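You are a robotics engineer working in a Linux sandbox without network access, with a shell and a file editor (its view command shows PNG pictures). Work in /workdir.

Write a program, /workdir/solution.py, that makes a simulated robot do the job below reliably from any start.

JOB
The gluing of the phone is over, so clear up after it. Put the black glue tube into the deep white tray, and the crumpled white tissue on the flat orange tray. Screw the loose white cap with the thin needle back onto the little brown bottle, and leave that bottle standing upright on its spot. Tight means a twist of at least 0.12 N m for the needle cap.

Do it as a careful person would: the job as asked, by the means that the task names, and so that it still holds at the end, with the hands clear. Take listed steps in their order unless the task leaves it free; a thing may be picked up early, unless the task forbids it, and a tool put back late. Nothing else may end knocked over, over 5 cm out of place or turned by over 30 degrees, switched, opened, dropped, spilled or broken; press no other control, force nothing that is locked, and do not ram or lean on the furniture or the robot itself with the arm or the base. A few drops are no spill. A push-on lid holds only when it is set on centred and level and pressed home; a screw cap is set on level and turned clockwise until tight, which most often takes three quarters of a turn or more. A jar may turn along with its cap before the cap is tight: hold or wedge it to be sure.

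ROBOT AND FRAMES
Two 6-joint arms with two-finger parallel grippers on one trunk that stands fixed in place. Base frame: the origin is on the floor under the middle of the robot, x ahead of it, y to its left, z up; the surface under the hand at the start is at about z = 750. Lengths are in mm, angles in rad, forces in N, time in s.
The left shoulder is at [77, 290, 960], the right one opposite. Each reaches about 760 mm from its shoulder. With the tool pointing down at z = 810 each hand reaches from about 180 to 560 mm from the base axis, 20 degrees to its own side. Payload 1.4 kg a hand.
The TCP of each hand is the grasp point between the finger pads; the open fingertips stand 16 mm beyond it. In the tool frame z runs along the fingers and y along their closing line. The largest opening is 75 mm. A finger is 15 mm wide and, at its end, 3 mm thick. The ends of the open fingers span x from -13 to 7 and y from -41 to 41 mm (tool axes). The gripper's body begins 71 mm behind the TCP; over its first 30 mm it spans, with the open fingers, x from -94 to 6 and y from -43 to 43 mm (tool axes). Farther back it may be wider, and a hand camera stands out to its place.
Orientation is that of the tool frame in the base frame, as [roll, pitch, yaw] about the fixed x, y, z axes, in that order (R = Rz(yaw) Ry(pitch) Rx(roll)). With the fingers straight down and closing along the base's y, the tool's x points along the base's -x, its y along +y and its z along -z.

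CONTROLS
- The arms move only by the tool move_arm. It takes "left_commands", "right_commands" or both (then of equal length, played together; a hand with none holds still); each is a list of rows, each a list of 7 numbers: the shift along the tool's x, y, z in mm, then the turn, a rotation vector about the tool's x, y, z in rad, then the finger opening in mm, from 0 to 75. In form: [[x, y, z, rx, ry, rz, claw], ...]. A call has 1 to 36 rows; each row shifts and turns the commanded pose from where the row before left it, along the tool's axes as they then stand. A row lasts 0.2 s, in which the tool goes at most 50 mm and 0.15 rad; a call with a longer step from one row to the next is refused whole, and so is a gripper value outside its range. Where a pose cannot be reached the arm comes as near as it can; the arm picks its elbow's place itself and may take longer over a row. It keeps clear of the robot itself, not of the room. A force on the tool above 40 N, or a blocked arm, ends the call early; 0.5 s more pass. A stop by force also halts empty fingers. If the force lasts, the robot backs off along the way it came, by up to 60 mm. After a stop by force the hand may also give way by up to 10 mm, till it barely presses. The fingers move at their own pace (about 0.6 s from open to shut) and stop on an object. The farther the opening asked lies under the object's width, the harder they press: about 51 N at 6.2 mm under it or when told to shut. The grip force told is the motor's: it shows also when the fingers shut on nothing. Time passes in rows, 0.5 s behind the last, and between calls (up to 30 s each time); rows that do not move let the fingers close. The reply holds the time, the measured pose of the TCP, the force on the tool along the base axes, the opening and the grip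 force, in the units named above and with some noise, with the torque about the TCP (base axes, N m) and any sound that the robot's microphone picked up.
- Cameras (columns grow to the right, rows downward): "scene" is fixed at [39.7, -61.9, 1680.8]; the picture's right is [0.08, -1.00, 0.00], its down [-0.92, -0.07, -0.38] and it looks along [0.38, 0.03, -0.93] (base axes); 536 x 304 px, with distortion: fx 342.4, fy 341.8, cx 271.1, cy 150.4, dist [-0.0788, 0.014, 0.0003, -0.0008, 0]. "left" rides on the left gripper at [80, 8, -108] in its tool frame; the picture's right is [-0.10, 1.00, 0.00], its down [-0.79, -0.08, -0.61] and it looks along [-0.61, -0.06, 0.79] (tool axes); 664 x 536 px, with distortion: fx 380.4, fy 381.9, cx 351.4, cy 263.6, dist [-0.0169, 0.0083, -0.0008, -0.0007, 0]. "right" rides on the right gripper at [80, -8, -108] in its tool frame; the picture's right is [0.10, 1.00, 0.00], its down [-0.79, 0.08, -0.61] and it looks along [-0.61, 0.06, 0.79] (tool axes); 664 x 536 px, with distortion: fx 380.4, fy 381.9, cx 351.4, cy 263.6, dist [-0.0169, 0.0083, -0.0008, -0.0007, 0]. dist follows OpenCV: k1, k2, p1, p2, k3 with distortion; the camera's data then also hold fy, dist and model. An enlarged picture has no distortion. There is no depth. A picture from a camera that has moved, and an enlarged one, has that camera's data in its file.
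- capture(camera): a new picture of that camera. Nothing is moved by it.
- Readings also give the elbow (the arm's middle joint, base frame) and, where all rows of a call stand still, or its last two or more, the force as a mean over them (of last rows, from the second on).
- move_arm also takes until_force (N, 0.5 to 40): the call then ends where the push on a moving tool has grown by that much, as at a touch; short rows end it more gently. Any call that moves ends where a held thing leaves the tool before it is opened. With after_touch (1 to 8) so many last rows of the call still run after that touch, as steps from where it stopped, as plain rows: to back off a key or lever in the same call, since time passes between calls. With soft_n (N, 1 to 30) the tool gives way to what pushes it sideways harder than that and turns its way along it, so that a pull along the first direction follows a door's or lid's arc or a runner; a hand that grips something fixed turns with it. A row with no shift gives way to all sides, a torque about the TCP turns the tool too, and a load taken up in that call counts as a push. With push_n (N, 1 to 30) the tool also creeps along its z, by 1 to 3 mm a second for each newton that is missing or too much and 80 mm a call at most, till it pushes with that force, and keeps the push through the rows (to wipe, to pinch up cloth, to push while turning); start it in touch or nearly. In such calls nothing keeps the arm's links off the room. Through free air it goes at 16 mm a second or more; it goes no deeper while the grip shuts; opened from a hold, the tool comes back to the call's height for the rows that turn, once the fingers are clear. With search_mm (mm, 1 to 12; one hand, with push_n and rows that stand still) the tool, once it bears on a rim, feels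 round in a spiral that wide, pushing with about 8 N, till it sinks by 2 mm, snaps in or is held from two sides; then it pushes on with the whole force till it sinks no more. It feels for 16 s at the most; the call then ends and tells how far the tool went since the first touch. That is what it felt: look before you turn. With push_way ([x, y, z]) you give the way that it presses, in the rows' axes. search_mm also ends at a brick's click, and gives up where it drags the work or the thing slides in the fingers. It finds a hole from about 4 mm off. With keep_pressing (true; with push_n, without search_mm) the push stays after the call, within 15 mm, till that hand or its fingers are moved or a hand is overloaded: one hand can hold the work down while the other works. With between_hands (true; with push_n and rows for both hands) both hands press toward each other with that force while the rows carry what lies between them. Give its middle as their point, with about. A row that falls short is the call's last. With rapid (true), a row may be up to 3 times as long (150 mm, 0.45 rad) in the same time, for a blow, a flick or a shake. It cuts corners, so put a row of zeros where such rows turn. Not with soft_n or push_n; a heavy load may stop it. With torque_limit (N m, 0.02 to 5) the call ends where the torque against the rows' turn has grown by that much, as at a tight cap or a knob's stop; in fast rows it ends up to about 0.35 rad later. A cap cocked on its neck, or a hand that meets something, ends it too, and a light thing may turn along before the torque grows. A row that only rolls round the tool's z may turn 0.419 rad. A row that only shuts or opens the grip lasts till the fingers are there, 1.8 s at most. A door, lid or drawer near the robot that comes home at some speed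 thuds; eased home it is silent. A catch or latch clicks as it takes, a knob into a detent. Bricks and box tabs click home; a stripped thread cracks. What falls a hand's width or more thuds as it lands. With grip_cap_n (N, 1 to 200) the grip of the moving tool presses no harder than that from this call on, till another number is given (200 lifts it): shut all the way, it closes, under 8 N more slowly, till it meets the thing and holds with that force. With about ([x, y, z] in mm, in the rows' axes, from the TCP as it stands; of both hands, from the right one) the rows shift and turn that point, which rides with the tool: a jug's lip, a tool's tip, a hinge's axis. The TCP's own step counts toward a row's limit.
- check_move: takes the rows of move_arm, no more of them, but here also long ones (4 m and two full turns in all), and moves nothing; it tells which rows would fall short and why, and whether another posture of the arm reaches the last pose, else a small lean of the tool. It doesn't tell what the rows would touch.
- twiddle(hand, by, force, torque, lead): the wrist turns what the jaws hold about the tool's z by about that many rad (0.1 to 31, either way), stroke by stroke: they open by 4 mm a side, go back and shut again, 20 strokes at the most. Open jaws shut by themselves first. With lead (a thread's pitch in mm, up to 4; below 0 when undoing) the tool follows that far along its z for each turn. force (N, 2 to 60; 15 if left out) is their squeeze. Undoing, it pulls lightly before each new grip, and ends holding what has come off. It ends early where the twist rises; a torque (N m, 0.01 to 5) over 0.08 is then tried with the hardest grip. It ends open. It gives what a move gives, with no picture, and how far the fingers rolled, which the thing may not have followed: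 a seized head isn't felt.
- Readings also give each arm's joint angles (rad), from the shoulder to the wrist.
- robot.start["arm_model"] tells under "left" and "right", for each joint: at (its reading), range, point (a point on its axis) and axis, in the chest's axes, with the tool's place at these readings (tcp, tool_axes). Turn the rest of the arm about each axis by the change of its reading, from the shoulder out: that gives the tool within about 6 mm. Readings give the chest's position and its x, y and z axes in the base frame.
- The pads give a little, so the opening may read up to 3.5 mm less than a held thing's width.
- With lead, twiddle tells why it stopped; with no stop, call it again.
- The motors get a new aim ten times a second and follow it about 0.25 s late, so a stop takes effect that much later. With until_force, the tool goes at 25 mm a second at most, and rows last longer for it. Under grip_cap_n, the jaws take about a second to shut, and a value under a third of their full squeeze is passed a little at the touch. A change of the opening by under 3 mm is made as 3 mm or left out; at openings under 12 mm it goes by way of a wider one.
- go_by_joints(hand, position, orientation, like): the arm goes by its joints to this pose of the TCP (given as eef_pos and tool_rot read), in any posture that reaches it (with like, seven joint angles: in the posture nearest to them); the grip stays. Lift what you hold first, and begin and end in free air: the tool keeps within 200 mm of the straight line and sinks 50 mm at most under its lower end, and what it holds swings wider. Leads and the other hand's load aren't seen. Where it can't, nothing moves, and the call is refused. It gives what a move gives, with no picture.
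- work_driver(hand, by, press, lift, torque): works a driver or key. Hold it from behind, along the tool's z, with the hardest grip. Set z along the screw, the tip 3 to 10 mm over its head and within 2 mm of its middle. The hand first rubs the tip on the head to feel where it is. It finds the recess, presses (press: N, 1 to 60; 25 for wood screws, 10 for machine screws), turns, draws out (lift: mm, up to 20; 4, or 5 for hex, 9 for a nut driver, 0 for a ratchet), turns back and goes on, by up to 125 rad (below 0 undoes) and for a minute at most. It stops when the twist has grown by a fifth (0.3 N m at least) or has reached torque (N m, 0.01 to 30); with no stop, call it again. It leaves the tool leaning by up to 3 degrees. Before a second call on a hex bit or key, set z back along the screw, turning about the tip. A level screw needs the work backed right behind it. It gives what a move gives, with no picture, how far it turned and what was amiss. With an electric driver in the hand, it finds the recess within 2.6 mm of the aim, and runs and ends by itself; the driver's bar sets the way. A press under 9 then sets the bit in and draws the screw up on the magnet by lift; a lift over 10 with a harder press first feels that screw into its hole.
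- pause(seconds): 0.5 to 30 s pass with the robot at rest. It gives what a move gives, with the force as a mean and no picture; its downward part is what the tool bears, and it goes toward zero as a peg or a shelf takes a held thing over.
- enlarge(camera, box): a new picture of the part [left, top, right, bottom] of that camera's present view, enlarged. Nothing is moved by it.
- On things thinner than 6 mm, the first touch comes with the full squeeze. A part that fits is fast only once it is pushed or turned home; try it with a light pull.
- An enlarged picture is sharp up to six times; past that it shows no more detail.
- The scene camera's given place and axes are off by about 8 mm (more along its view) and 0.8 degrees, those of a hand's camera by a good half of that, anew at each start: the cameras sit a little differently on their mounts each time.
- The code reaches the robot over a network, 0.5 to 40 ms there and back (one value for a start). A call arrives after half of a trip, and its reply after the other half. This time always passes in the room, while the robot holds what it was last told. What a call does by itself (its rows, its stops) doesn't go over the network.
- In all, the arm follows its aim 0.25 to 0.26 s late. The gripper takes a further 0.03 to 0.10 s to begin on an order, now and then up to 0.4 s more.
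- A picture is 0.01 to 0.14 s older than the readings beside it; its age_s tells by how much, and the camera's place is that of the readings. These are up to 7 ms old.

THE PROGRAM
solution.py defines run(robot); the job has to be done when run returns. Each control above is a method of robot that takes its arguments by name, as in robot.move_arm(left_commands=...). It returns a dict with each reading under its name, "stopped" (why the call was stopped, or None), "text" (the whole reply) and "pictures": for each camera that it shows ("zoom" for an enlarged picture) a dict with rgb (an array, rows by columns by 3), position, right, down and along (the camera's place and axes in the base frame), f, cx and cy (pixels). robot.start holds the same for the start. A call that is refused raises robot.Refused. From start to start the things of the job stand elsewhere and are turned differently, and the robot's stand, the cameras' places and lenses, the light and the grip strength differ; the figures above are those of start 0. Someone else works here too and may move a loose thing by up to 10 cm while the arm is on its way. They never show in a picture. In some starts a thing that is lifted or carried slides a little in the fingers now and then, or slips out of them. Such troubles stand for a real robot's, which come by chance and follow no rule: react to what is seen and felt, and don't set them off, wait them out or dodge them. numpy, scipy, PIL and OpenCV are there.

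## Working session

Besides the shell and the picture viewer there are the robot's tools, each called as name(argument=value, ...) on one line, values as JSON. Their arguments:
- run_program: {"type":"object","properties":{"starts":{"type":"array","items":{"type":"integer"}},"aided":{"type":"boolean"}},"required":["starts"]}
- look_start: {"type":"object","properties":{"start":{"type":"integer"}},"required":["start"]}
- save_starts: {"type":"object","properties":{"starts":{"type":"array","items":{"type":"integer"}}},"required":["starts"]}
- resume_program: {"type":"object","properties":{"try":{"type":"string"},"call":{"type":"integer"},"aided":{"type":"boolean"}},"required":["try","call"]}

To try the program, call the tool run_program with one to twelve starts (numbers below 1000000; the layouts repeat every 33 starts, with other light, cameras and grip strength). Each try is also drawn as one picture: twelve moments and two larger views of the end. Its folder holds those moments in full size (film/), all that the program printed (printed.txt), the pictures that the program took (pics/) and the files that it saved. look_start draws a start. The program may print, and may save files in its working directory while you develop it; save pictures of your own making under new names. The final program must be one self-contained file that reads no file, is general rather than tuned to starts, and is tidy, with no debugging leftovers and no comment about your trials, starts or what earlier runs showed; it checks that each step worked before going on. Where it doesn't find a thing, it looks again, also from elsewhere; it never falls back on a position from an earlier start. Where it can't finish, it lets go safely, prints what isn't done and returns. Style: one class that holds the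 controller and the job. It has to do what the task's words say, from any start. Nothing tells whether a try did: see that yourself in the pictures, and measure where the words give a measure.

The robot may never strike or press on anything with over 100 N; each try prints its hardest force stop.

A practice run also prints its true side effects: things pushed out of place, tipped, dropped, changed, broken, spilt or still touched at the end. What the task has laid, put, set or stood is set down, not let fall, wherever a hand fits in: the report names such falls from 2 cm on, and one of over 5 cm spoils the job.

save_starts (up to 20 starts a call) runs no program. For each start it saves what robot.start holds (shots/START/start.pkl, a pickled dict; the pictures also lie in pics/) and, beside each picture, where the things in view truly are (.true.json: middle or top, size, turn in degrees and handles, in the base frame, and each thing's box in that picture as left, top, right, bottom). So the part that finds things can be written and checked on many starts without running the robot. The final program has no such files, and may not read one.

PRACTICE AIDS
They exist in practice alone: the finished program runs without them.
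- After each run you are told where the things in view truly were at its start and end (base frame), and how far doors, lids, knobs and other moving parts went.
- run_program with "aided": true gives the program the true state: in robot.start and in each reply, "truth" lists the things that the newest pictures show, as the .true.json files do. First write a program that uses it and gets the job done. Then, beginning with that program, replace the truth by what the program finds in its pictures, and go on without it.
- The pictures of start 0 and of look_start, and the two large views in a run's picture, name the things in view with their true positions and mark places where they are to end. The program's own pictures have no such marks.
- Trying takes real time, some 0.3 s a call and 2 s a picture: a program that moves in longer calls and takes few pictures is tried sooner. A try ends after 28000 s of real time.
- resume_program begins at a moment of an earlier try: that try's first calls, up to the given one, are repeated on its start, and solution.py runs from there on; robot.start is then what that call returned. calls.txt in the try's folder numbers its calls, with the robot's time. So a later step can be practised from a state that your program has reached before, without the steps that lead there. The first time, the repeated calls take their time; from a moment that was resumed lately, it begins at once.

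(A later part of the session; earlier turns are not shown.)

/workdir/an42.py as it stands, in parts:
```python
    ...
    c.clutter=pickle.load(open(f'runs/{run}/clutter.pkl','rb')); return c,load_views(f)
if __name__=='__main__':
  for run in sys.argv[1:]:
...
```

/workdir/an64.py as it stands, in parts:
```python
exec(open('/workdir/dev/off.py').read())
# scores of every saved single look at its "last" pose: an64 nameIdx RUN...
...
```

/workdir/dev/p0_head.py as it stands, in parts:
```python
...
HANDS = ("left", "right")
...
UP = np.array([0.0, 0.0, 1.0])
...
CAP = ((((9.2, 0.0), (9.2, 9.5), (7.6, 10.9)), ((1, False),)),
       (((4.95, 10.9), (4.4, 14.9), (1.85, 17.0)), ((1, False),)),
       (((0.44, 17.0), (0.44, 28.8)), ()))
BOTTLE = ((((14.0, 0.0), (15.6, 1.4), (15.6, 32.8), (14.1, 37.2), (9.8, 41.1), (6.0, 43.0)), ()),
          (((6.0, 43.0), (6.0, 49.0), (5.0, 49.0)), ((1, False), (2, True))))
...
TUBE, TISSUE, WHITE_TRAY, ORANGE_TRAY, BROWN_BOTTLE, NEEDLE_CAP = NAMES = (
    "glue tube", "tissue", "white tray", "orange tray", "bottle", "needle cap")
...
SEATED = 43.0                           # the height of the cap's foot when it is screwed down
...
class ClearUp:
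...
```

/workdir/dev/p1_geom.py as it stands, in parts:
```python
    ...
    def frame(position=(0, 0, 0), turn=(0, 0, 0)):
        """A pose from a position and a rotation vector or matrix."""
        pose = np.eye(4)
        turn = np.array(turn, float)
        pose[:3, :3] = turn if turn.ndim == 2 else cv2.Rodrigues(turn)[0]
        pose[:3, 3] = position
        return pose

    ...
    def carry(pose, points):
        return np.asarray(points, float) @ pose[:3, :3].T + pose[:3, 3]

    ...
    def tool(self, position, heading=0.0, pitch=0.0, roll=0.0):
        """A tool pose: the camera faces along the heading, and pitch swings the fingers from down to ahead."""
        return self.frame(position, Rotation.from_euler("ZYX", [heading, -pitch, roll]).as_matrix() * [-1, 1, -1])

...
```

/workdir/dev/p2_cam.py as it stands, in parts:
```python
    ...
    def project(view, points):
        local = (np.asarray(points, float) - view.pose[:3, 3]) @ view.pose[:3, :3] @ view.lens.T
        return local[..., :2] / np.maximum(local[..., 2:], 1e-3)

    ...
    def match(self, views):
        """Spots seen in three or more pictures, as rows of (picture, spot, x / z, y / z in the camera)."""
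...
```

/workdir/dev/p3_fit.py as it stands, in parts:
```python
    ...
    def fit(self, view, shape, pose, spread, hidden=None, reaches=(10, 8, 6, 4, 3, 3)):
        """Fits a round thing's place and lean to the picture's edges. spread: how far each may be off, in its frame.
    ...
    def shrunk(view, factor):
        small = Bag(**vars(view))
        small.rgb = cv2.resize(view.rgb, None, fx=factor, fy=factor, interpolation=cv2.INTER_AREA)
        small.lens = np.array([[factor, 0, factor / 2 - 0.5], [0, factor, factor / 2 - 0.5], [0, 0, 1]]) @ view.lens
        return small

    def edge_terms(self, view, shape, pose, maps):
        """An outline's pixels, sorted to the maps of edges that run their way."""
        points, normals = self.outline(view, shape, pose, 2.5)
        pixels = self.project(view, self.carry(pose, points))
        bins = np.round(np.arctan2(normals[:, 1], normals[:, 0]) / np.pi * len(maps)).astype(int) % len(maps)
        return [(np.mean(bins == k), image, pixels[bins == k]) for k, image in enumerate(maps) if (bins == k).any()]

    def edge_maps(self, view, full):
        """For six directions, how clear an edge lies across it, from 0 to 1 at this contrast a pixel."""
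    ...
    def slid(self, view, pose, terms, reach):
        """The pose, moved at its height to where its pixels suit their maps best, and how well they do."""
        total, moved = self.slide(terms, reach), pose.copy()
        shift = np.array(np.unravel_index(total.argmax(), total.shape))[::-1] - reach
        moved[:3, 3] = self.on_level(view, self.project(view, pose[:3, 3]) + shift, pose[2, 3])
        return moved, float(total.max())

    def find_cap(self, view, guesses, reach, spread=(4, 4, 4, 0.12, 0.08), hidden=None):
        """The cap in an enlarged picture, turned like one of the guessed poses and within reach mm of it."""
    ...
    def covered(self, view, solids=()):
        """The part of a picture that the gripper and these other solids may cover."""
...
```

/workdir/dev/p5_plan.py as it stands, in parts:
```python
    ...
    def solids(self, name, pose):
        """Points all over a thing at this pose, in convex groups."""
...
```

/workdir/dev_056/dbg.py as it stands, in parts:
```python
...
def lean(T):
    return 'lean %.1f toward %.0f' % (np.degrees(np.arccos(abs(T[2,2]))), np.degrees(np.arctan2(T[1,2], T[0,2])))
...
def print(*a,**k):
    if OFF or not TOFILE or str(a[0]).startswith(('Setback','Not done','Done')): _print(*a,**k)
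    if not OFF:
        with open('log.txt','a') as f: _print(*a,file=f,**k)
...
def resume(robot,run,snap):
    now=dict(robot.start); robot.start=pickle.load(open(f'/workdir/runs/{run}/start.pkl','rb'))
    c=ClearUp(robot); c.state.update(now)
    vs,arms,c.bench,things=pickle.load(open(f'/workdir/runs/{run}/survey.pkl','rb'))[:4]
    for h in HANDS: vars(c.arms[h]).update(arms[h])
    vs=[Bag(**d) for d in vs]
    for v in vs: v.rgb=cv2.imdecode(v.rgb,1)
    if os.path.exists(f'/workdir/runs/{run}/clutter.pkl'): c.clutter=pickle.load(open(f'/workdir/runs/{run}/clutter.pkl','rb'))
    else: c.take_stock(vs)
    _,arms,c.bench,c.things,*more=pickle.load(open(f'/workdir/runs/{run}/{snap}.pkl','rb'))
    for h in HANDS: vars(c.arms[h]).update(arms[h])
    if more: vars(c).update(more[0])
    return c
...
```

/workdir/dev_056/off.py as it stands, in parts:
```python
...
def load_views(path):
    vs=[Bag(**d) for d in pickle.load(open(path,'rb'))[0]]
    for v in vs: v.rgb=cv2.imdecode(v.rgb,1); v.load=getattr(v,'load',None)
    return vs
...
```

run_program(starts=[216,214,218], aided=true)

```text
start 216: the program ran to its end; ended at 327 s after 221 calls; force stops 0; side effects: none; picture: runs/060_start216/film.png
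truly, at the start (base frame, mm): black glue tube middle [321.0, 116.0, 760.0], turned -154.0 degrees; white tray top [521.0, 33.0, 753.0], turned 90.0 degrees; crumpled tissue middle [262.0, 240.0, 758.0]; silicone parts tray middle [218.0, -124.0, 755.0], turned 134.0 degrees; needle bottle middle [407.0, -189.0, 774.0], turned -124.0 degrees; cap of the black glue tube middle [270.0, 146.0, 766.0], turned -154.0 degrees; needle cap middle [345.0, -63.0, 763.0], turned 93.0 degrees; lid middle [538.0, -173.0, 860.0], turned -90.0 degrees; power supply plug middle [455.0, 225.0, 783.0], turned 90.0 degrees; alcohol pad tin middle [455.0, -255.0, 757.0], turned 90.0 degrees; lid middle [340.0, 320.0, 782.0], turned 90.0 degrees; lid middle [552.0, -114.0, 831.0], turned -90.0 degrees; alcohol bottle middle [538.0, -173.0, 806.0], turned -90.0 degrees; solder paste jar middle [340.0, 320.0, 767.0], turned 90.0 degrees; white tray middle [521.0, 33.0, 766.0], turned 90.0 degrees; cleaning sponge middle [450.0, -350.0, 761.0]
truly, at the end (base frame, mm): black glue tube middle [521.0, 41.0, 764.0], turned -42.0 degrees; white tray top [518.0, 33.0, 753.0], turned 90.0 degrees; crumpled tissue middle [219.0, -125.0, 766.0]; silicone parts tray middle [218.0, -124.0, 755.0], turned 134.0 degrees; needle bottle middle [402.0, -191.0, 774.0], turned -39.0 degrees; lid middle [340.0, 380.0, 782.0], turned 90.0 degrees; lid middle [340.0, 440.0, 782.0], turned 90.0 degrees; lid middle [340.0, 320.0, 782.0], turned 90.0 degrees; solder mask jar middle [340.0, 380.0, 767.0], turned 90.0 degrees; tip cleaner jar middle [340.0, 440.0, 767.0], turned 90.0 degrees; solder paste jar middle [340.0, 320.0, 767.0], turned 90.0 degrees; cleaning sponge middle [450.0, -350.0, 761.0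]; needle cap middle [416.0, -177.0, 798.0], turned -103.0 degrees; toothbrush middle [445.0, -490.0, 758.0], turned 94.0 degrees; bench power supply middle [487.0, 368.0, 803.0], turned 90.0 degrees; solder station plug middle [470.0, 505.0, 783.0], turned 90.0 degrees
truly, parts that move: voltage dial turns from 0 (shut) to 180 (open) degrees: 0 at the start, 0 to 0 on the way, 0 at the end; fan switch slides from 0 (shut) to 6 (open) mm: 0 at the start, 0 to 0 on the way, 0 at the end; fan rotor turns from 0 (shut) to 360 (open) degrees: 0 at the start, 0 to 0 on the way, 0 at the end
Done.

start 214: the program ran to its end; ended at 538 s after 372 calls; force stops 0; side effects: none; picture: runs/060_start214/film.png
truly, at the start (base frame, mm): black glue tube middle [321.0, 116.0, 760.0], turned -154.0 degrees; white tray top [521.0, 33.0, 753.0], turned 90.0 degrees; crumpled tissue middle [262.0, 240.0, 758.0]; silicone parts tray middle [250.0, -50.0, 755.0], turned -55.0 degrees; needle bottle middle [285.0, -171.0, 774.0], turned -108.0 degrees; cap of the black glue tube middle [270.0, 146.0, 766.0], turned -154.0 degrees; needle cap middle [345.0, -63.0, 763.0], turned 93.0 degrees; lid middle [538.0, -173.0, 860.0], turned -90.0 degrees; power supply plug middle [455.0, 225.0, 783.0], turned 90.0 degrees; lid middle [552.0, -114.0, 831.0], turned -90.0 degrees; alcohol pad tin middle [455.0, -255.0, 757.0], turned 90.0 degrees; alcohol bottle middle [538.0, -173.0, 806.0], turned -90.0 degrees; lid middle [340.0, 320.0, 782.0], turned 90.0 degrees; solder paste jar middle [340.0, 320.0, 767.0], turned 90.0 degrees; flux bottle middle [552.0, -114.0, 791.0], turned -90.0 degrees; big plastic cup middle [550.0, -239.0, 785.0], turned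 90.0 degrees
truly, at the end (base frame, mm): black glue tube middle [517.0, 50.0, 764.0], turned -34.0 degrees; white tray top [521.0, 33.0, 753.0], turned 90.0 degrees; crumpled tissue middle [267.0, 5.0, 766.0]; silicone parts tray middle [268.0, 2.0, 755.0], turned -53.0 degrees; needle bottle middle [281.0, -174.0, 774.0], turned 139.0 degrees; lid middle [340.0, 440.0, 782.0], turned 90.0 degrees; lid middle [340.0, 380.0, 782.0], turned 90.0 degrees; lid middle [340.0, 320.0, 782.0], turned 90.0 degrees; tip cleaner jar middle [340.0, 440.0, 767.0], turned 90.0 degrees; solder mask jar middle [340.0, 380.0, 767.0], turned 90.0 degrees; solder paste jar middle [340.0, 320.0, 767.0], turned 90.0 degrees; needle cap middle [298.0, -163.0, 798.0], turned -115.0 degrees; cleaning sponge middle [450.0, -350.0, 761.0]; toothbrush middle [445.0, -490.0, 758.0], turned 94.0 degrees; solder station plug middle [470.0, 505.0, 783.0], turned 90.0 degrees; bench power supply middle [487.0, 368.0, 803.0], turned 90.0 degrees
truly, parts that move: focus knob turns from -150 (shut) to 150 (open) degrees: -0.8 at the start, -0.8 to -0.8 on the way, -0.8 at the end; holder jaw slides from 0 (shut) to 35 (open) mm: -0 at the start, -0 to -0 on the way, -0 at the end; fan switch slides from 0 (shut) to 6 (open) mm: 0 at the start, 0 to 0 on the way, 0 at the end; fan rotor turns from 0 (shut) to 360 (open) degrees: 0 at the start, 0 to 0 on the way, 0 at the end
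Setback: the cap is not seen to sit well in the fingers
Setback: the cap is not seen on the bottle
Done.

start 218: the program ran to its end; ended at 603 s after 399 calls; force stops 0; side effects: none; picture: runs/060_start218/film.png
truly, at the start (base frame, mm): black glue tube middle [592.0, 137.0, 760.0], turned 161.0 degrees; white tray top [675.0, -62.0, 753.0], turned 45.0 degrees; crumpled tissue middle [638.0, 267.0, 758.0]; silicone parts tray middle [374.0, 115.0, 755.0], turned 167.0 degrees; needle bottle middle [391.0, -56.0, 774.0], turned 89.0 degrees; cap of the black glue tube middle [577.0, 195.0, 766.0], turned 161.0 degrees; alcohol pad tin middle [424.0, -219.0, 757.0], turned 45.0 degrees; cleaning sponge middle [353.0, -283.0, 761.0]; needle cap middle [482.0, -6.0, 763.0], turned 48.0 degrees; lid middle [541.0, -220.0, 860.0], turned -135.0 degrees; alcohol bottle middle [541.0, -220.0, 806.0], turned -135.0 degrees; big plastic cup middle [503.0, -275.0, 785.0], turned 45.0 degrees; small plastic cup middle [458.0, -317.0, 770.0], turned 45.0 degrees; lid middle [593.0, -188.0, 831.0], turned -135.0 degrees; toothbrush middle [251.0, -378.0, 758.0], turned 49.0 degrees; spare battery middle [399.0, -357.0, 752.0], turned 49.0 degrees
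truly, at the end (base frame, mm): black glue tube middle [668.0, -68.0, 764.0], turned 106.0 degrees; white tray top [673.0, -59.0, 753.0], turned 45.0 degrees; crumpled tissue middle [384.0, 108.0, 766.0]; silicone parts tray middle [374.0, 115.0, 755.0], turned 167.0 degrees; needle bottle middle [380.0, -60.0, 774.0], turned -40.0 degrees; toothbrush middle [251.0, -378.0, 758.0], turned 49.0 degrees; spare battery middle [307.0, -442.0, 752.0], turned 40.0 degrees; heating plate middle [170.0, -594.0, 790.0], turned 45.0 degrees; cleaning sponge middle [353.0, -283.0, 761.0]; spare battery middle [399.0, -357.0, 752.0], turned 49.0 degrees; small plastic cup middle [458.0, -317.0, 770.0], turned 45.0 degrees; alcohol pad tin middle [424.0, -219.0, 757.0], turned 45.0 degrees; big plastic cup middle [503.0, -275.0, 785.0], turned 45.0 degrees; job sheet middle [457.0, -585.0, 752.0], its own corners [[452.0, -672.0, 750.0], [539.0, -614.0, 752.0], [462.0, -497.0, 752.0], [375.0, -555.0, 752.0]], 100% lying open; lid middle [541.0, -220.0, 860.0], turned -135.0 degrees; mouse pad middle [515.0, -538.0, 751.0], turned 45.0 degrees
truly, parts that move: holder jaw slides from 0 (shut) to 35 (open) mm: -0 at the start, -0 to -0 on the way, -0 at the end; fan switch slides from 0 (shut) to 6 (open) mm: 0 at the start, 0 to 0 on the way, 0 at the end
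Setback: the left arm was stopped: stopped in row 8 (left hand): the held thing left the tool; the commanded pose is now the measured one
Setback: the glue tube has been moved
Setback: the right arm does not reach [659. -73. 795.]
Setback: the needle cap is no longer where it was
Setback: the bottle has been moved
Done.
```

View /tmp/m.png

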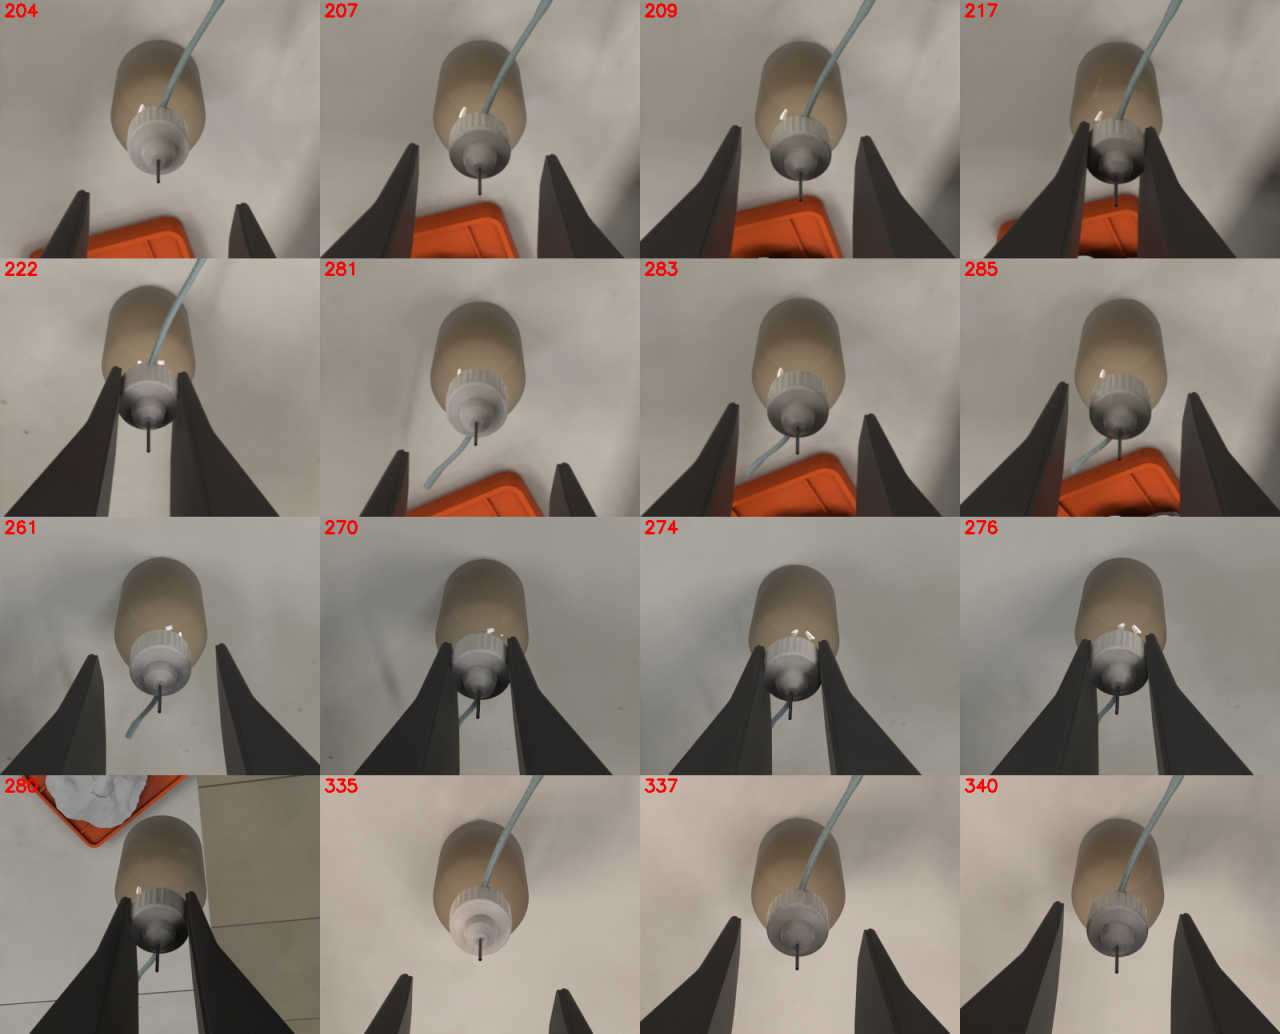

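```bash
cd /workdir; grep -v -E "^ +\[|^ +needle|strap|aim" runs/060_start214/log.txt | sed -n '/loose/,$p' | cut -c1-150 | grep -v -E "over|loose" | grep -B7 -A1 Setback; echo ======; grep -v -E "^ +\[|^ +needle|strap|aim" runs/060_start218/log.txt | cut -c1-150 | grep -B6 -A2 -E "Setback: the (needle|bottle|right)"
```

```text
266.2 grip (350,-57,22|h49 p-14 r1) 17.6 57.7 [-1.5, 0.5, 0.4]
267.3 5 held [-0.04 -0.06 -1.   -5.23  0.26 23.2 ] 0.49 1.89
Setback: the cap is not seen to sit well in the fingers
277.4 touch (264,148,23|h-42 p-13 r0) 17.6 57.6 [-0.2, 0.0, 1.3]
--
358.8 34 capped [ 0.19 -0.19 44.44] 0.76 -82.7 [-0.   -0.   -1.    2.06  0.6  20.13]
363.0 grip (274,-180,61|h-240 p-0 r0) 17.2 58.0 [1.7, 1.3, 0.1]
363.0 35 bottle [ 274.04 -181.22  748.12] 1.0 1.29
363.0 36 capped [-0.04 -0.01 44.25] 0.78 -82.7 [-0.01 -0.   -1.    1.46  0.26 14.55]
374.1 stroke -211.267146124125
374.8 37 bottle [ 267.47 -181.03  746.62] 0.66 1.27
374.8 38 capped [-0.45  0.03 45.48] 0.37 66.03 [ 0.07  0.01 -1.    2.54 -0.24 14.2 ]
Setback: the cap is not seen on the bottle
456.8 39 bottle [ 267.44 -181.95  746.34] 0.83 1.22
======
150.4 pick right (487,35,23|h-39 p34 r7)
155.7 see glue tube 0.55 (508,18,0|140) d [-0.  1.]
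157.8 see glue tube 0.54 (510,20,0|142) d [1. 2.]
167.2 grip (487,35,21|h-34 p34 r6) 26.5 25.9 [-2.7, -0.9, 0.0]
168.6 put 9.2 (646,-83,29|h28 p35 r-12)
173.3 see white tray 0.60 (683,-59,0|43) d [14.  9.]
Setback: the right arm does not reach [659. -73. 795.]
184.0 touch (491,39,21|h-34 p35 r8) 26.5 24.7 [2.7, 2.5, -0.6]
189.8 pick right (492,39,23|h-34 p34 r7)
--
288.3 see tissue 0.70 (389,109,0|13) d [14. -5.]
288.3 see orange tray 0.60 (375,113,0|-15) d [1. 0.]
288.3 pick left (497,-4,21|h4 p17 r0)
293.3 1 loose (518,-17,3|-6) 0.0 0.08
293.3 see needle cap 0.68 (582,-113,3|78) d [  85. -108.]
304.1 see needle cap 0.85 (404,-64,3|126) d [-93. -60.]
Setback: the needle cap is no longer where it was
362.1 pick right (207,-62,21|h-9 p-13 r0)
381.0 2 loose (201,-63,4|-9) 0.89 2.37
--
427.3 15 held [ 0.32  0.03 -0.95 -2.11  0.19 17.84] 0.83 1.63
427.3 16 bottle [388.69 -59.82 743.9 ] 1.0 1.1
427.3 over [1.75 2.11 0.14] 0.69
430.8 17 held [ 0.32  0.03 -0.95 -2.16  0.18 17.92] 0.82 1.61
430.8 18 bottle [388.18 -61.83 743.27] 0.19 1.06
432.4 see bottle 0.74 (390,-58,0|3) d [2. 2.]
Setback: the bottle has been moved
432.4 19 held [ 0.32  0.03 -0.95 -2.24  0.17 18.04] 0.81 1.58
444.2 20 held [ 0.33  0.02 -0.94 -2.3   0.23 18.12] 0.84 1.61
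```

```bash
cd /workdir; cat > mont2.py <<'EOF'
import sys,cv2,numpy as np,glob
ims=[]
for a in sys.argv[1:]:
    d,ns=a.split(':')
    for n in ns.split(','):
        f=(glob.glob(f'runs/{d}/f{int(n):03d}_*.png'))[0]; im=cv2.resize(cv2.imread(f),(500,404),interpolation=cv2.INTER_AREA)
        cv2.putText(im,d[4:]+' '+n,(5,20),0,.6,(0,0,255),2); ims.append(im)
while len(ims)%3: ims.append(ims[0]*0)
cv2.imwrite('/tmp/m.png',np.vstack([np.hstack(ims[i:i+3]) for i in range(0,len(ims),3)]))
EOF
python3 mont2.py 060_start214:5,37,38 060_start218:1,16,18; grep -v -E "^ +\[|^ +needle|strap|aim" runs/060_start218/log.txt | cut -c1-150 | sed -n '1,50p'
```

```text
60.8 bench 744.2 {'glue tube': '(581,132,0|106)', 'tissue': '(629,260,0|0)', 'white tray': '(669,-68,0|45)', 'orange tray': '(373,113,0|-15)', 'bottle
60.8 pick left (581,135,19|h-74 p30 r0)
89.7 see glue tube 0.69 (590,136,0|103) d [9. 3.]
91.5 see glue tube 0.77 (591,138,0|102) d [0. 2.]
111.6 grip (592,136,18|h-78 p30 r0) 30.8 26.1 [3.5, 0.4, 0.0]
113.0 put None
113.0 relay 16.8 (291,-28,19|h-130 p30 r0)
Setback: the left arm was stopped: stopped in row 8 (left hand): the held thing left the tool; the commanded pose is now the measured one
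124.3 pick right (472,35,19|h-258 p38 r0)
148.1 see glue tube 0.73 (508,17,0|136) d [ 37. -21.]
Setback: the glue tube has been moved
150.4 pick right (487,35,23|h-39 p34 r7)
155.7 see glue tube 0.55 (508,18,0|140) d [-0.  1.]
157.8 see glue tube 0.54 (510,20,0|142) d [1. 2.]
167.2 grip (487,35,21|h-34 p34 r6) 26.5 25.9 [-2.7, -0.9, 0.0]
168.6 put 9.2 (646,-83,29|h28 p35 r-12)
173.3 see white tray 0.60 (683,-59,0|43) d [14.  9.]
Setback: the right arm does not reach [659. -73. 795.]
184.0 touch (491,39,21|h-34 p35 r8) 26.5 24.7 [2.7, 2.5, -0.6]
189.8 pick right (492,39,23|h-34 p34 r7)
192.5 see glue tube 0.47 (515,26,0|145) d [1. 3.]
202.8 see glue tube 0.73 (515,20,0|142) d [ 0. -3.]
207.3 see glue tube 0.60 (515,20,0|147) d [ 1. -1.]
216.9 grip (491,31,22|h-28 p34 r6) 26.9 26.2 [-3.5, -4.1, 0.6]
218.3 put 11.3 (652,-84,29|h34 p35 r-12)
223.1 see white tray 0.64 (567,-4,0|43) d [-116.   55.]
232.8 see white tray 0.71 (666,-74,0|45) d [-17. -15.]
240.4 touch (638,-100,21|h36 p35 r-12) 26.9 24.6 [0.1, -0.3, 0.1]
246.1 see glue tube 0.71 (664,-76,0|-151) d [-2. 14.]
246.1 see white tray 0.70 (663,-71,0|44) d [-4.  2.]
246.1 pick left (630,260,19|h15 p30 r0)
256.3 see tissue 0.80 (631,264,0|2) d [2. 4.]
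258.0 see tissue 0.71 (630,264,0|0) d [-1.  0.]
269.9 grip (640,264,20|h15 p31 r-1) 23.0 2.9 [-0.2, -0.6, -0.1]
271.0 put 6.8 (374,113,19|h30 p30 r0)
274.8 see orange tray 0.83 (374,113,0|-15) d [ 1. -0.]
281.2 touch (376,115,32|h31 p31 r0) 22.2 1.1 [-0.1, 0.8, 2.1]
288.3 see tissue 0.70 (389,109,0|13) d [14. -5.]
288.3 see orange tray 0.60 (375,113,0|-15) d [1. 0.]
288.3 pick left (497,-4,21|h4 p17 r0)
293.3 1 loose (518,-17,3|-6) 0.0 0.08
293.3 see needle cap 0.68 (582,-113,3|78) d [  85. -108.]
304.1 see needle cap 0.85 (404,-64,3|126) d [-93. -60.]
Setback: the needle cap is no longer where it was
362.1 pick right (207,-62,21|h-9 p-13 r0)
381.0 2 loose (201,-63,4|-9) 0.89 2.37
382.5 3 loose (201,-63,5|-10) 0.84 2.25
383.7 4 loose (201,-63,5|-10) 0.83 2.18
388.7 5 loose (201,-62,6|-11) 0.87 2.21
394.5 grip (204,-66,24|h-10 p-13 r-0) 17.6 52.9 [-1.1, -1.5, 0.0]
```

View /tmp/m.png

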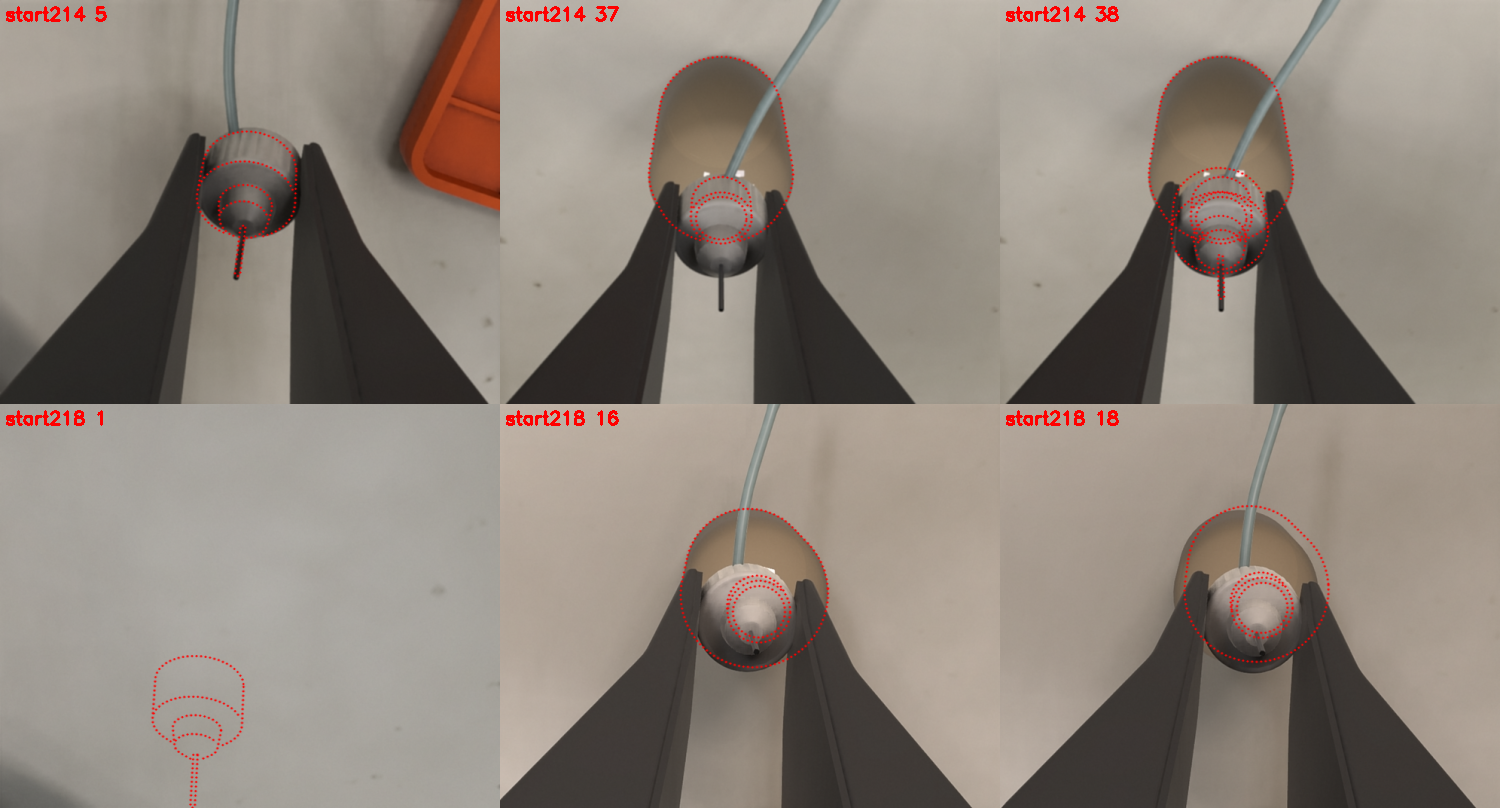

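```bash
cd /workdir; cat > an70.py <<'EOF'
import glob,re,numpy as np,os
rows={'bottle':[], 'held':[], 'capped':[], 'loose':[]}
for f in sorted(glob.glob('runs/0[456]*/log.txt')):
    run=f.split('/')[1]
    if int(run[:3])<45: continue
    for l in open(f):
        m=re.match(r'[\d.]+ (\d+) (bottle|held|capped|loose) (.*)',l)
        if not m: continue
        rest=re.sub(r'\[[^\]]*\]|\([^)]*\)','',m[3]).split()
        rows[m[2]].append((run,int(m[1]),*map(float,rest[:2])))
for k,v in rows.items():
    a=np.array([r[2:] for r in v]); print(k,len(v),'share',np.percentile(a[:,0],[0,1,3,10,50]).round(2),'score',np.percentile(a[:,1],[0,1,3,10,50]).round(2))
    print('   ',[(r[0],*r[1:]) for r in sorted(v,key=lambda r:r[2])[:12]])
    if k=='bottle': print('   ',[(r[0],*r[1:]) for r in sorted(v,key=lambda r:r[3])[:10]])
EOF
python3 an70.py
```

```text
bottle 416 share [0.17 0.65 0.7  0.85 0.97] score [0.22 1.04 1.15 1.31 1.46]
    [('056_start10', 8, 0.17, 0.22), ('056_start6', 8, 0.17, 0.23), ('060_start218', 18, 0.19, 1.06), ('047_start9', 38, 0.63, 1.18), ('047_start55', 45, 0.65, 1.37), ('054_start123', 26, 0.66, 1.18), ('060_start214', 37, 0.66, 1.27), ('054_start123', 32, 0.68, 1.39), ('057_start7', 28, 0.68, 1.3), ('060_start216', 24, 0.69, 1.25), ('045_start20', 42, 0.7, 1.32), ('047_start1', 28, 0.7, 1.28)]
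    [('056_start10', 8, 0.17, 0.22), ('056_start6', 8, 0.17, 0.23), ('060_start218', 35, 1.0, 1.01), ('060_start218', 33, 1.0, 1.02), ('060_start218', 29, 1.0, 1.04), ('060_start218', 25, 1.0, 1.05), ('060_start218', 27, 1.0, 1.05), ('060_start218', 14, 1.0, 1.06), ('060_start218', 18, 0.19, 1.06), ('060_start218', 23, 1.0, 1.07)]
held 275 share [0.35 0.47 0.63 0.69 0.82] score [1.24 1.45 1.57 1.8  1.98]
    [('047_start36', 9, 0.35, 1.51), ('045_start20', 10, 0.39, 2.07), ('054_start136', 14, 0.4, 2.23), ('060_start214', 5, 0.49, 1.89), ('060_start218', 7, 0.51, 1.24), ('054_start136', 8, 0.59, 1.97), ('054_start137', 17, 0.63, 1.98), ('054_start137', 21, 0.63, 1.98), ('060_start214', 23, 0.63, 2.43), ('054_start137', 13, 0.64, 2.14), ('054_start137', 33, 0.64, 2.06), ('054_start137', 19, 0.65, 2.12)]
capped 303 share [0.37 0.66 0.74 0.78 0.85] score [-128.33 -127.82 -118.32 -112.24   40.22]
    [('060_start214', 38, 0.37, 66.03), ('047_start9', 39, 0.41, 75.69), ('047_start55', 46, 0.66, -96.53), ('054_start129', 27, 0.66, 33.52), ('047_start55', 47, 0.67, -96.63), ('060_start216', 29, 0.68, 37.43), ('047_start13', 32, 0.7, 103.77), ('060_start214', 46, 0.7, 66.03), ('045_start23', 57, 0.73, -103.54), ('054_start123', 30, 0.74, 34.86), ('054_start123', 29, 0.75, 34.65), ('054_start123', 31, 0.75, 35.44)]
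loose 229 share [0.   0.32 0.74 0.79 0.84] score [0.08 0.52 1.54 1.93 2.19]
    [('060_start218', 1, 0.0, 0.08), ('056_start6', 1, 0.1, 0.13), ('056_start10', 1, 0.25, 0.27), ('058_start2', 13, 0.49, 1.17), ('054_start136', 9, 0.66, 2.07), ('045_start20', 6, 0.73, 2.59), ('047_start13', 3, 0.74, 2.15), ('047_start55', 4, 0.74, 2.13), ('054_start136', 16, 0.75, 2.65), ('045_start13', 9, 0.76, 2.5), ('054_start136', 4, 0.76, 1.87), ('054_start55', 4, 0.76, 2.15)]
```

```bash
cd /workdir; cat > an71.py <<'EOF'
exec(open('/workdir/dev/off.py').read())
import re
def snaps(kind,first=45):
    for f in sorted(glob.glob('runs/0[4-9]*/log.txt')):
        run=f.split('/')[1]
        if int(run[:3])<first or not os.path.exists(f'runs/{run}/start.pkl'): continue
        c=None
        for l in open(f):
            m=re.match(r'[\d.]+ (\d+) (%s) (.*)'%kind,l)
            if not m: continue
            c=c or ClearUp(Bag(start=pickle.load(open(f'runs/{run}/start.pkl','rb'))))
            p=f'runs/{run}/f{int(m[1]):03d}.pkl'
            _,arms,c.bench,c.things,more=pickle.load(open(p,'rb')); vars(c).update(more)
            for h in HANDS: vars(c.arms[h]).update(arms[h])
            yield run,int(m[1]),c,load_views(p)[0],m[3]
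def fb(self, view, guess, reach, hidden, lean=0.03, mask=True, multi=True):
    small = self.shrunk(view, min(1.0, 2.0 / self.scale(view, guess[:3,3])))
    scale, pose, tones = self.scale(small, guess[:3,3]), guess, self.tones(small)
    shown=cv2.resize(1-hidden.astype(np.float32),small.rgb.shape[1::-1],interpolation=cv2.INTER_AREA)
    shown=cv2.erode(shown,np.ones((5,5))) if mask else 1
    edges = [e*shown for e in self.edge_maps(small, 0.06)]
    brown = tones[..., 0] - tones[..., 2]
    brown = np.clip((brown - np.median(brown)) / 0.15, 0, 1)
    for span in (reach, 4):
        body = self.project(small, self.carry(pose, list(product((-8, 8), (-8, 8), (5, 15, 25, 35)))))
        terms = self.edge_terms(small, BOTTLE, pose, edges) + [(1, brown, body)]
        pose, score = self.slid(small, pose, terms, int(span * scale))
    fits=[self.fit(view, BOTTLE, p, [4, 4, 4, lean, lean], hidden) for p in ([pose,guess] if multi else [pose])]
    return fits,score
if __name__=='__main__':
  out=[]
  for run,n,c,v,rest in snaps('bottle'):
    load=c.arms[v.hand].load; last=c.things[BROWN_BOTTLE]
    cap=v.tool@load.pose if load else last@c.frame(SEATED*UP,UP*(c.strap+np.pi))
    hidden=c.covered(v,c.solids(NEEDLE_CAP,cap)); shut=v.opening<22 and not load
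    r=[]
    f,s=fb(c,v,last,12,hidden,mask=False); r+=[f[0][1],f[1][1],s]
    f,s=fb(c,v,last,12,hidden,multi=False); r+=[f[0][1],s]
    p,sh=c.fit(v,BOTTLE,f[0][0],[4,4,4,.03,.03],hidden); r+=[sh]
    f,s=fb(c,v,last,12,hidden,.1,multi=False); r+=[f[0][1]]
    out.append((run,n,'set' if load else 'shut' if shut else 'free',r))
  pickle.dump(out,open('/tmp/an71.pkl','wb'))
  for k in ('set','shut','free'):
    a=np.array([o[3] for o in out if o[2]==k]); print(k,len(a),'cols: old, direct, oldscore, masked, score, twice, lean.1'); print(np.percentile(a,[0,1,3,10,50],axis=0).round(2))
    for o in sorted([o for o in out if o[2]==k],key=lambda o:min(o[3][0],o[3][3]))[:5]: print('  ',o[:2],np.round(o[3],2))
EOF
time python3 an71.py
```

```text
set 228 cols: old, direct, oldscore, masked, score, twice, lean.1
[[0.17 0.09 0.23 0.12 0.15 0.12 0.12]
 [0.35 0.23 1.01 0.36 0.67 0.78 0.34]
 [0.84 0.74 1.06 0.84 0.7  0.85 0.84]
 [0.88 0.88 1.44 0.88 1.18 0.88 0.88]
 [0.96 0.96 1.58 0.96 1.34 0.97 0.97]]
   ('056_start10', 8) [0.19 0.11 0.23 0.12 0.2  0.12 0.12]
   ('056_start6', 8) [0.17 0.09 0.23 0.17 0.15 0.17 0.18]
   ('060_start218', 18) [0.19 1.   1.06 0.21 0.66 1.   0.21]
   ('060_start218', 21) [0.78 0.93 1.47 0.78 1.22 0.76 0.76]
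   ('057_start7', 7) [0.83 0.83 1.78 0.82 1.52 0.83 0.83]
shut 62 cols: old, direct, oldscore, masked, score, twice, lean.1
[[0.64 0.06 1.19 0.65 1.   0.63 0.61]
 [0.64 0.06 1.19 0.65 1.   0.64 0.65]
 [0.66 0.07 1.2  0.66 1.03 0.65 0.68]
 [0.69 0.11 1.28 0.69 1.08 0.7  0.69]
 [0.93 0.93 1.33 0.93 1.15 0.93 0.93]]
   ('047_start9', 38) [0.64 0.13 1.19 0.65 1.04 0.63 0.68]
   ('047_start55', 45) [0.65 0.06 1.36 0.65 1.25 0.65 0.61]
   ('057_start7', 28) [0.67 0.11 1.29 0.66 1.13 0.65 0.67]
   ('060_start214', 37) [0.66 0.11 1.27 0.69 1.08 0.69 0.68]
   ('054_start123', 26) [0.66 0.06 1.29 0.69 1.13 0.7  0.69]
free 126 cols: old, direct, oldscore, masked, score, twice, lean.1
[[0.54 0.09 1.19 0.54 1.   0.6  0.54]
 [0.69 0.11 1.22 0.63 1.05 0.65 0.64]
 [0.78 0.17 1.25 0.78 1.1  0.81 0.78]
 [0.88 0.27 1.32 0.87 1.17 0.87 0.86]
 [0.98 0.98 1.4  0.98 1.23 0.99 0.98]]
   ('060_start218', 51) [0.54 0.19 1.22 0.54 1.15 0.6  0.54]
   ('054_start123', 32) [0.68 0.18 1.39 0.6  1.27 0.61 0.61]
   ('054_start55', 35) [0.73 0.1  1.32 0.75 1.16 0.81 0.75]
   ('047_start1', 34) [0.76 0.25 1.37 0.74 1.26 0.76 0.75]
   ('045_start13', 39) [0.81 0.28 1.37 0.79 1.23 0.81 0.81]
real	1m7.092s
user	1m2.971s
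sys	0m2.554s
```

```bash
cd /workdir; cat > an72.py <<'EOF'
src=open('an71.py').read().split("if __name__")[0]; exec(src)
out=[]; prev=None
for run,n,c,v,rest in snaps('held'):
    load=c.arms[v.hand].load
    first=not os.path.exists(f'runs/{run}/f{n+1:03d}_bottle.png')
    tilts=range(-20,21,4) if first else (0,4,-4,8,-8)
    guesses=[v.tool@c.frame([0,0,11],[0,t,0])@c.frame([0,0,-11])@load.pose for t in np.radians(tilts)]
    hid=c.covered(v); sp=(3,1.5,5,.03,.1)
    fits=[c.find_cap(v,guesses,r,sp,hid) for r in (2,8)]
    p,s,_=max(fits,key=lambda f:f[1])
    d=c.fit(v,CAP,v.tool@load.pose,sp,hid)
    t=c.fit(v,CAP,p,sp,hid)
    w=c.fit(v,CAP,p,(3,1.5,5,.06,.1),hid,(14,12,10,8,6,4,3,3))
    ms=max([c.fit(v,CAP,p@c.frame([0,0,15],[a,b,0])@c.frame([0,0,-15]),sp,hid) for a,b in ((.06,0),(-.06,0),(0,.1),(0,-.1))],key=lambda f:f[1])
    out.append((run,n,first,[s,d[1],t[1],w[1],ms[1]],[np.linalg.norm(q[0][:3,3]-p[:3,3]) for q in (d,t,w,ms)]))
for k in (True,False):
    a=np.array([o[3] for o in out if o[2]==k]); print(k,len(a),'old direct twice wide multi'); print(np.percentile(a,[0,1,3,10,50],axis=0).round(2))
    for o in sorted([o for o in out if o[2]==k],key=lambda o:o[3][0])[:7]: print('  ',o[:2],np.round(o[3],2),np.round(o[4],1))
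EOF
time python3 an72.py
```

```text
True 47 old direct twice wide multi
[[0.35 0.28 0.32 0.41 0.38]
 [0.42 0.29 0.46 0.5  0.52]
 [0.52 0.31 0.63 0.62 0.68]
 [0.7  0.36 0.74 0.74 0.74]
 [0.83 0.8  0.84 0.84 0.84]]
   ('047_start36', 9) [0.35 0.3  0.32 0.41 0.38] [4.7 1.3 1.5 1.6]
   ('060_start214', 5) [0.49 0.28 0.79 0.79 0.8 ] [11.1  5.1  5.1  5.2]
   ('054_start136', 8) [0.58 0.77 0.61 0.6  0.76] [0.2 0.2 0.1 0.2]
   ('054_start136', 14) [0.63 0.64 0.66 0.65 0.68] [0.  0.1 0.1 0.4]
   ('056_start10', 6) [0.66 0.67 0.68 0.67 0.69] [0.1 0.  0.  0.1]
   ('054_start36', 5) [0.72 0.84 0.85 0.84 0.84] [1.1 1.1 1.1 1.2]
   ('054_start136', 13) [0.72 0.73 0.73 0.73 0.74] [0.1 0.1 0.  0. ]
False 228 old direct twice wide multi
[[0.51 0.45 0.61 0.59 0.65]
 [0.63 0.63 0.63 0.63 0.66]
 [0.65 0.67 0.66 0.64 0.7 ]
 [0.7  0.71 0.71 0.71 0.73]
 [0.82 0.82 0.82 0.82 0.83]]
   ('060_start218', 7) [0.51 0.45 0.87 0.86 0.88] [2.1 3.1 3.2 3.1]
   ('054_start137', 17) [0.63 0.79 0.61 0.63 0.79] [0.2 0.  0.  0.2]
   ('060_start214', 23) [0.63 0.66 0.65 0.64 0.8 ] [0.1 0.1 0.1 0.1]
   ('054_start137', 21) [0.63 0.67 0.68 0.66 0.69] [0.3 0.3 0.2 0.4]
   ('054_start137', 33) [0.64 0.81 0.62 0.63 0.79] [0.2 0.3 0.3 0.2]
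   ('054_start137', 13) [0.64 0.65 0.64 0.64 0.66] [0.1 0.1 0.1 0.1]
   ('056_start10', 16) [0.65 0.78 0.78 0.73 0.79] [0.1 0.1 0.4 0.1]
real	1m39.224s
user	1m35.229s
sys	0m3.294s
```

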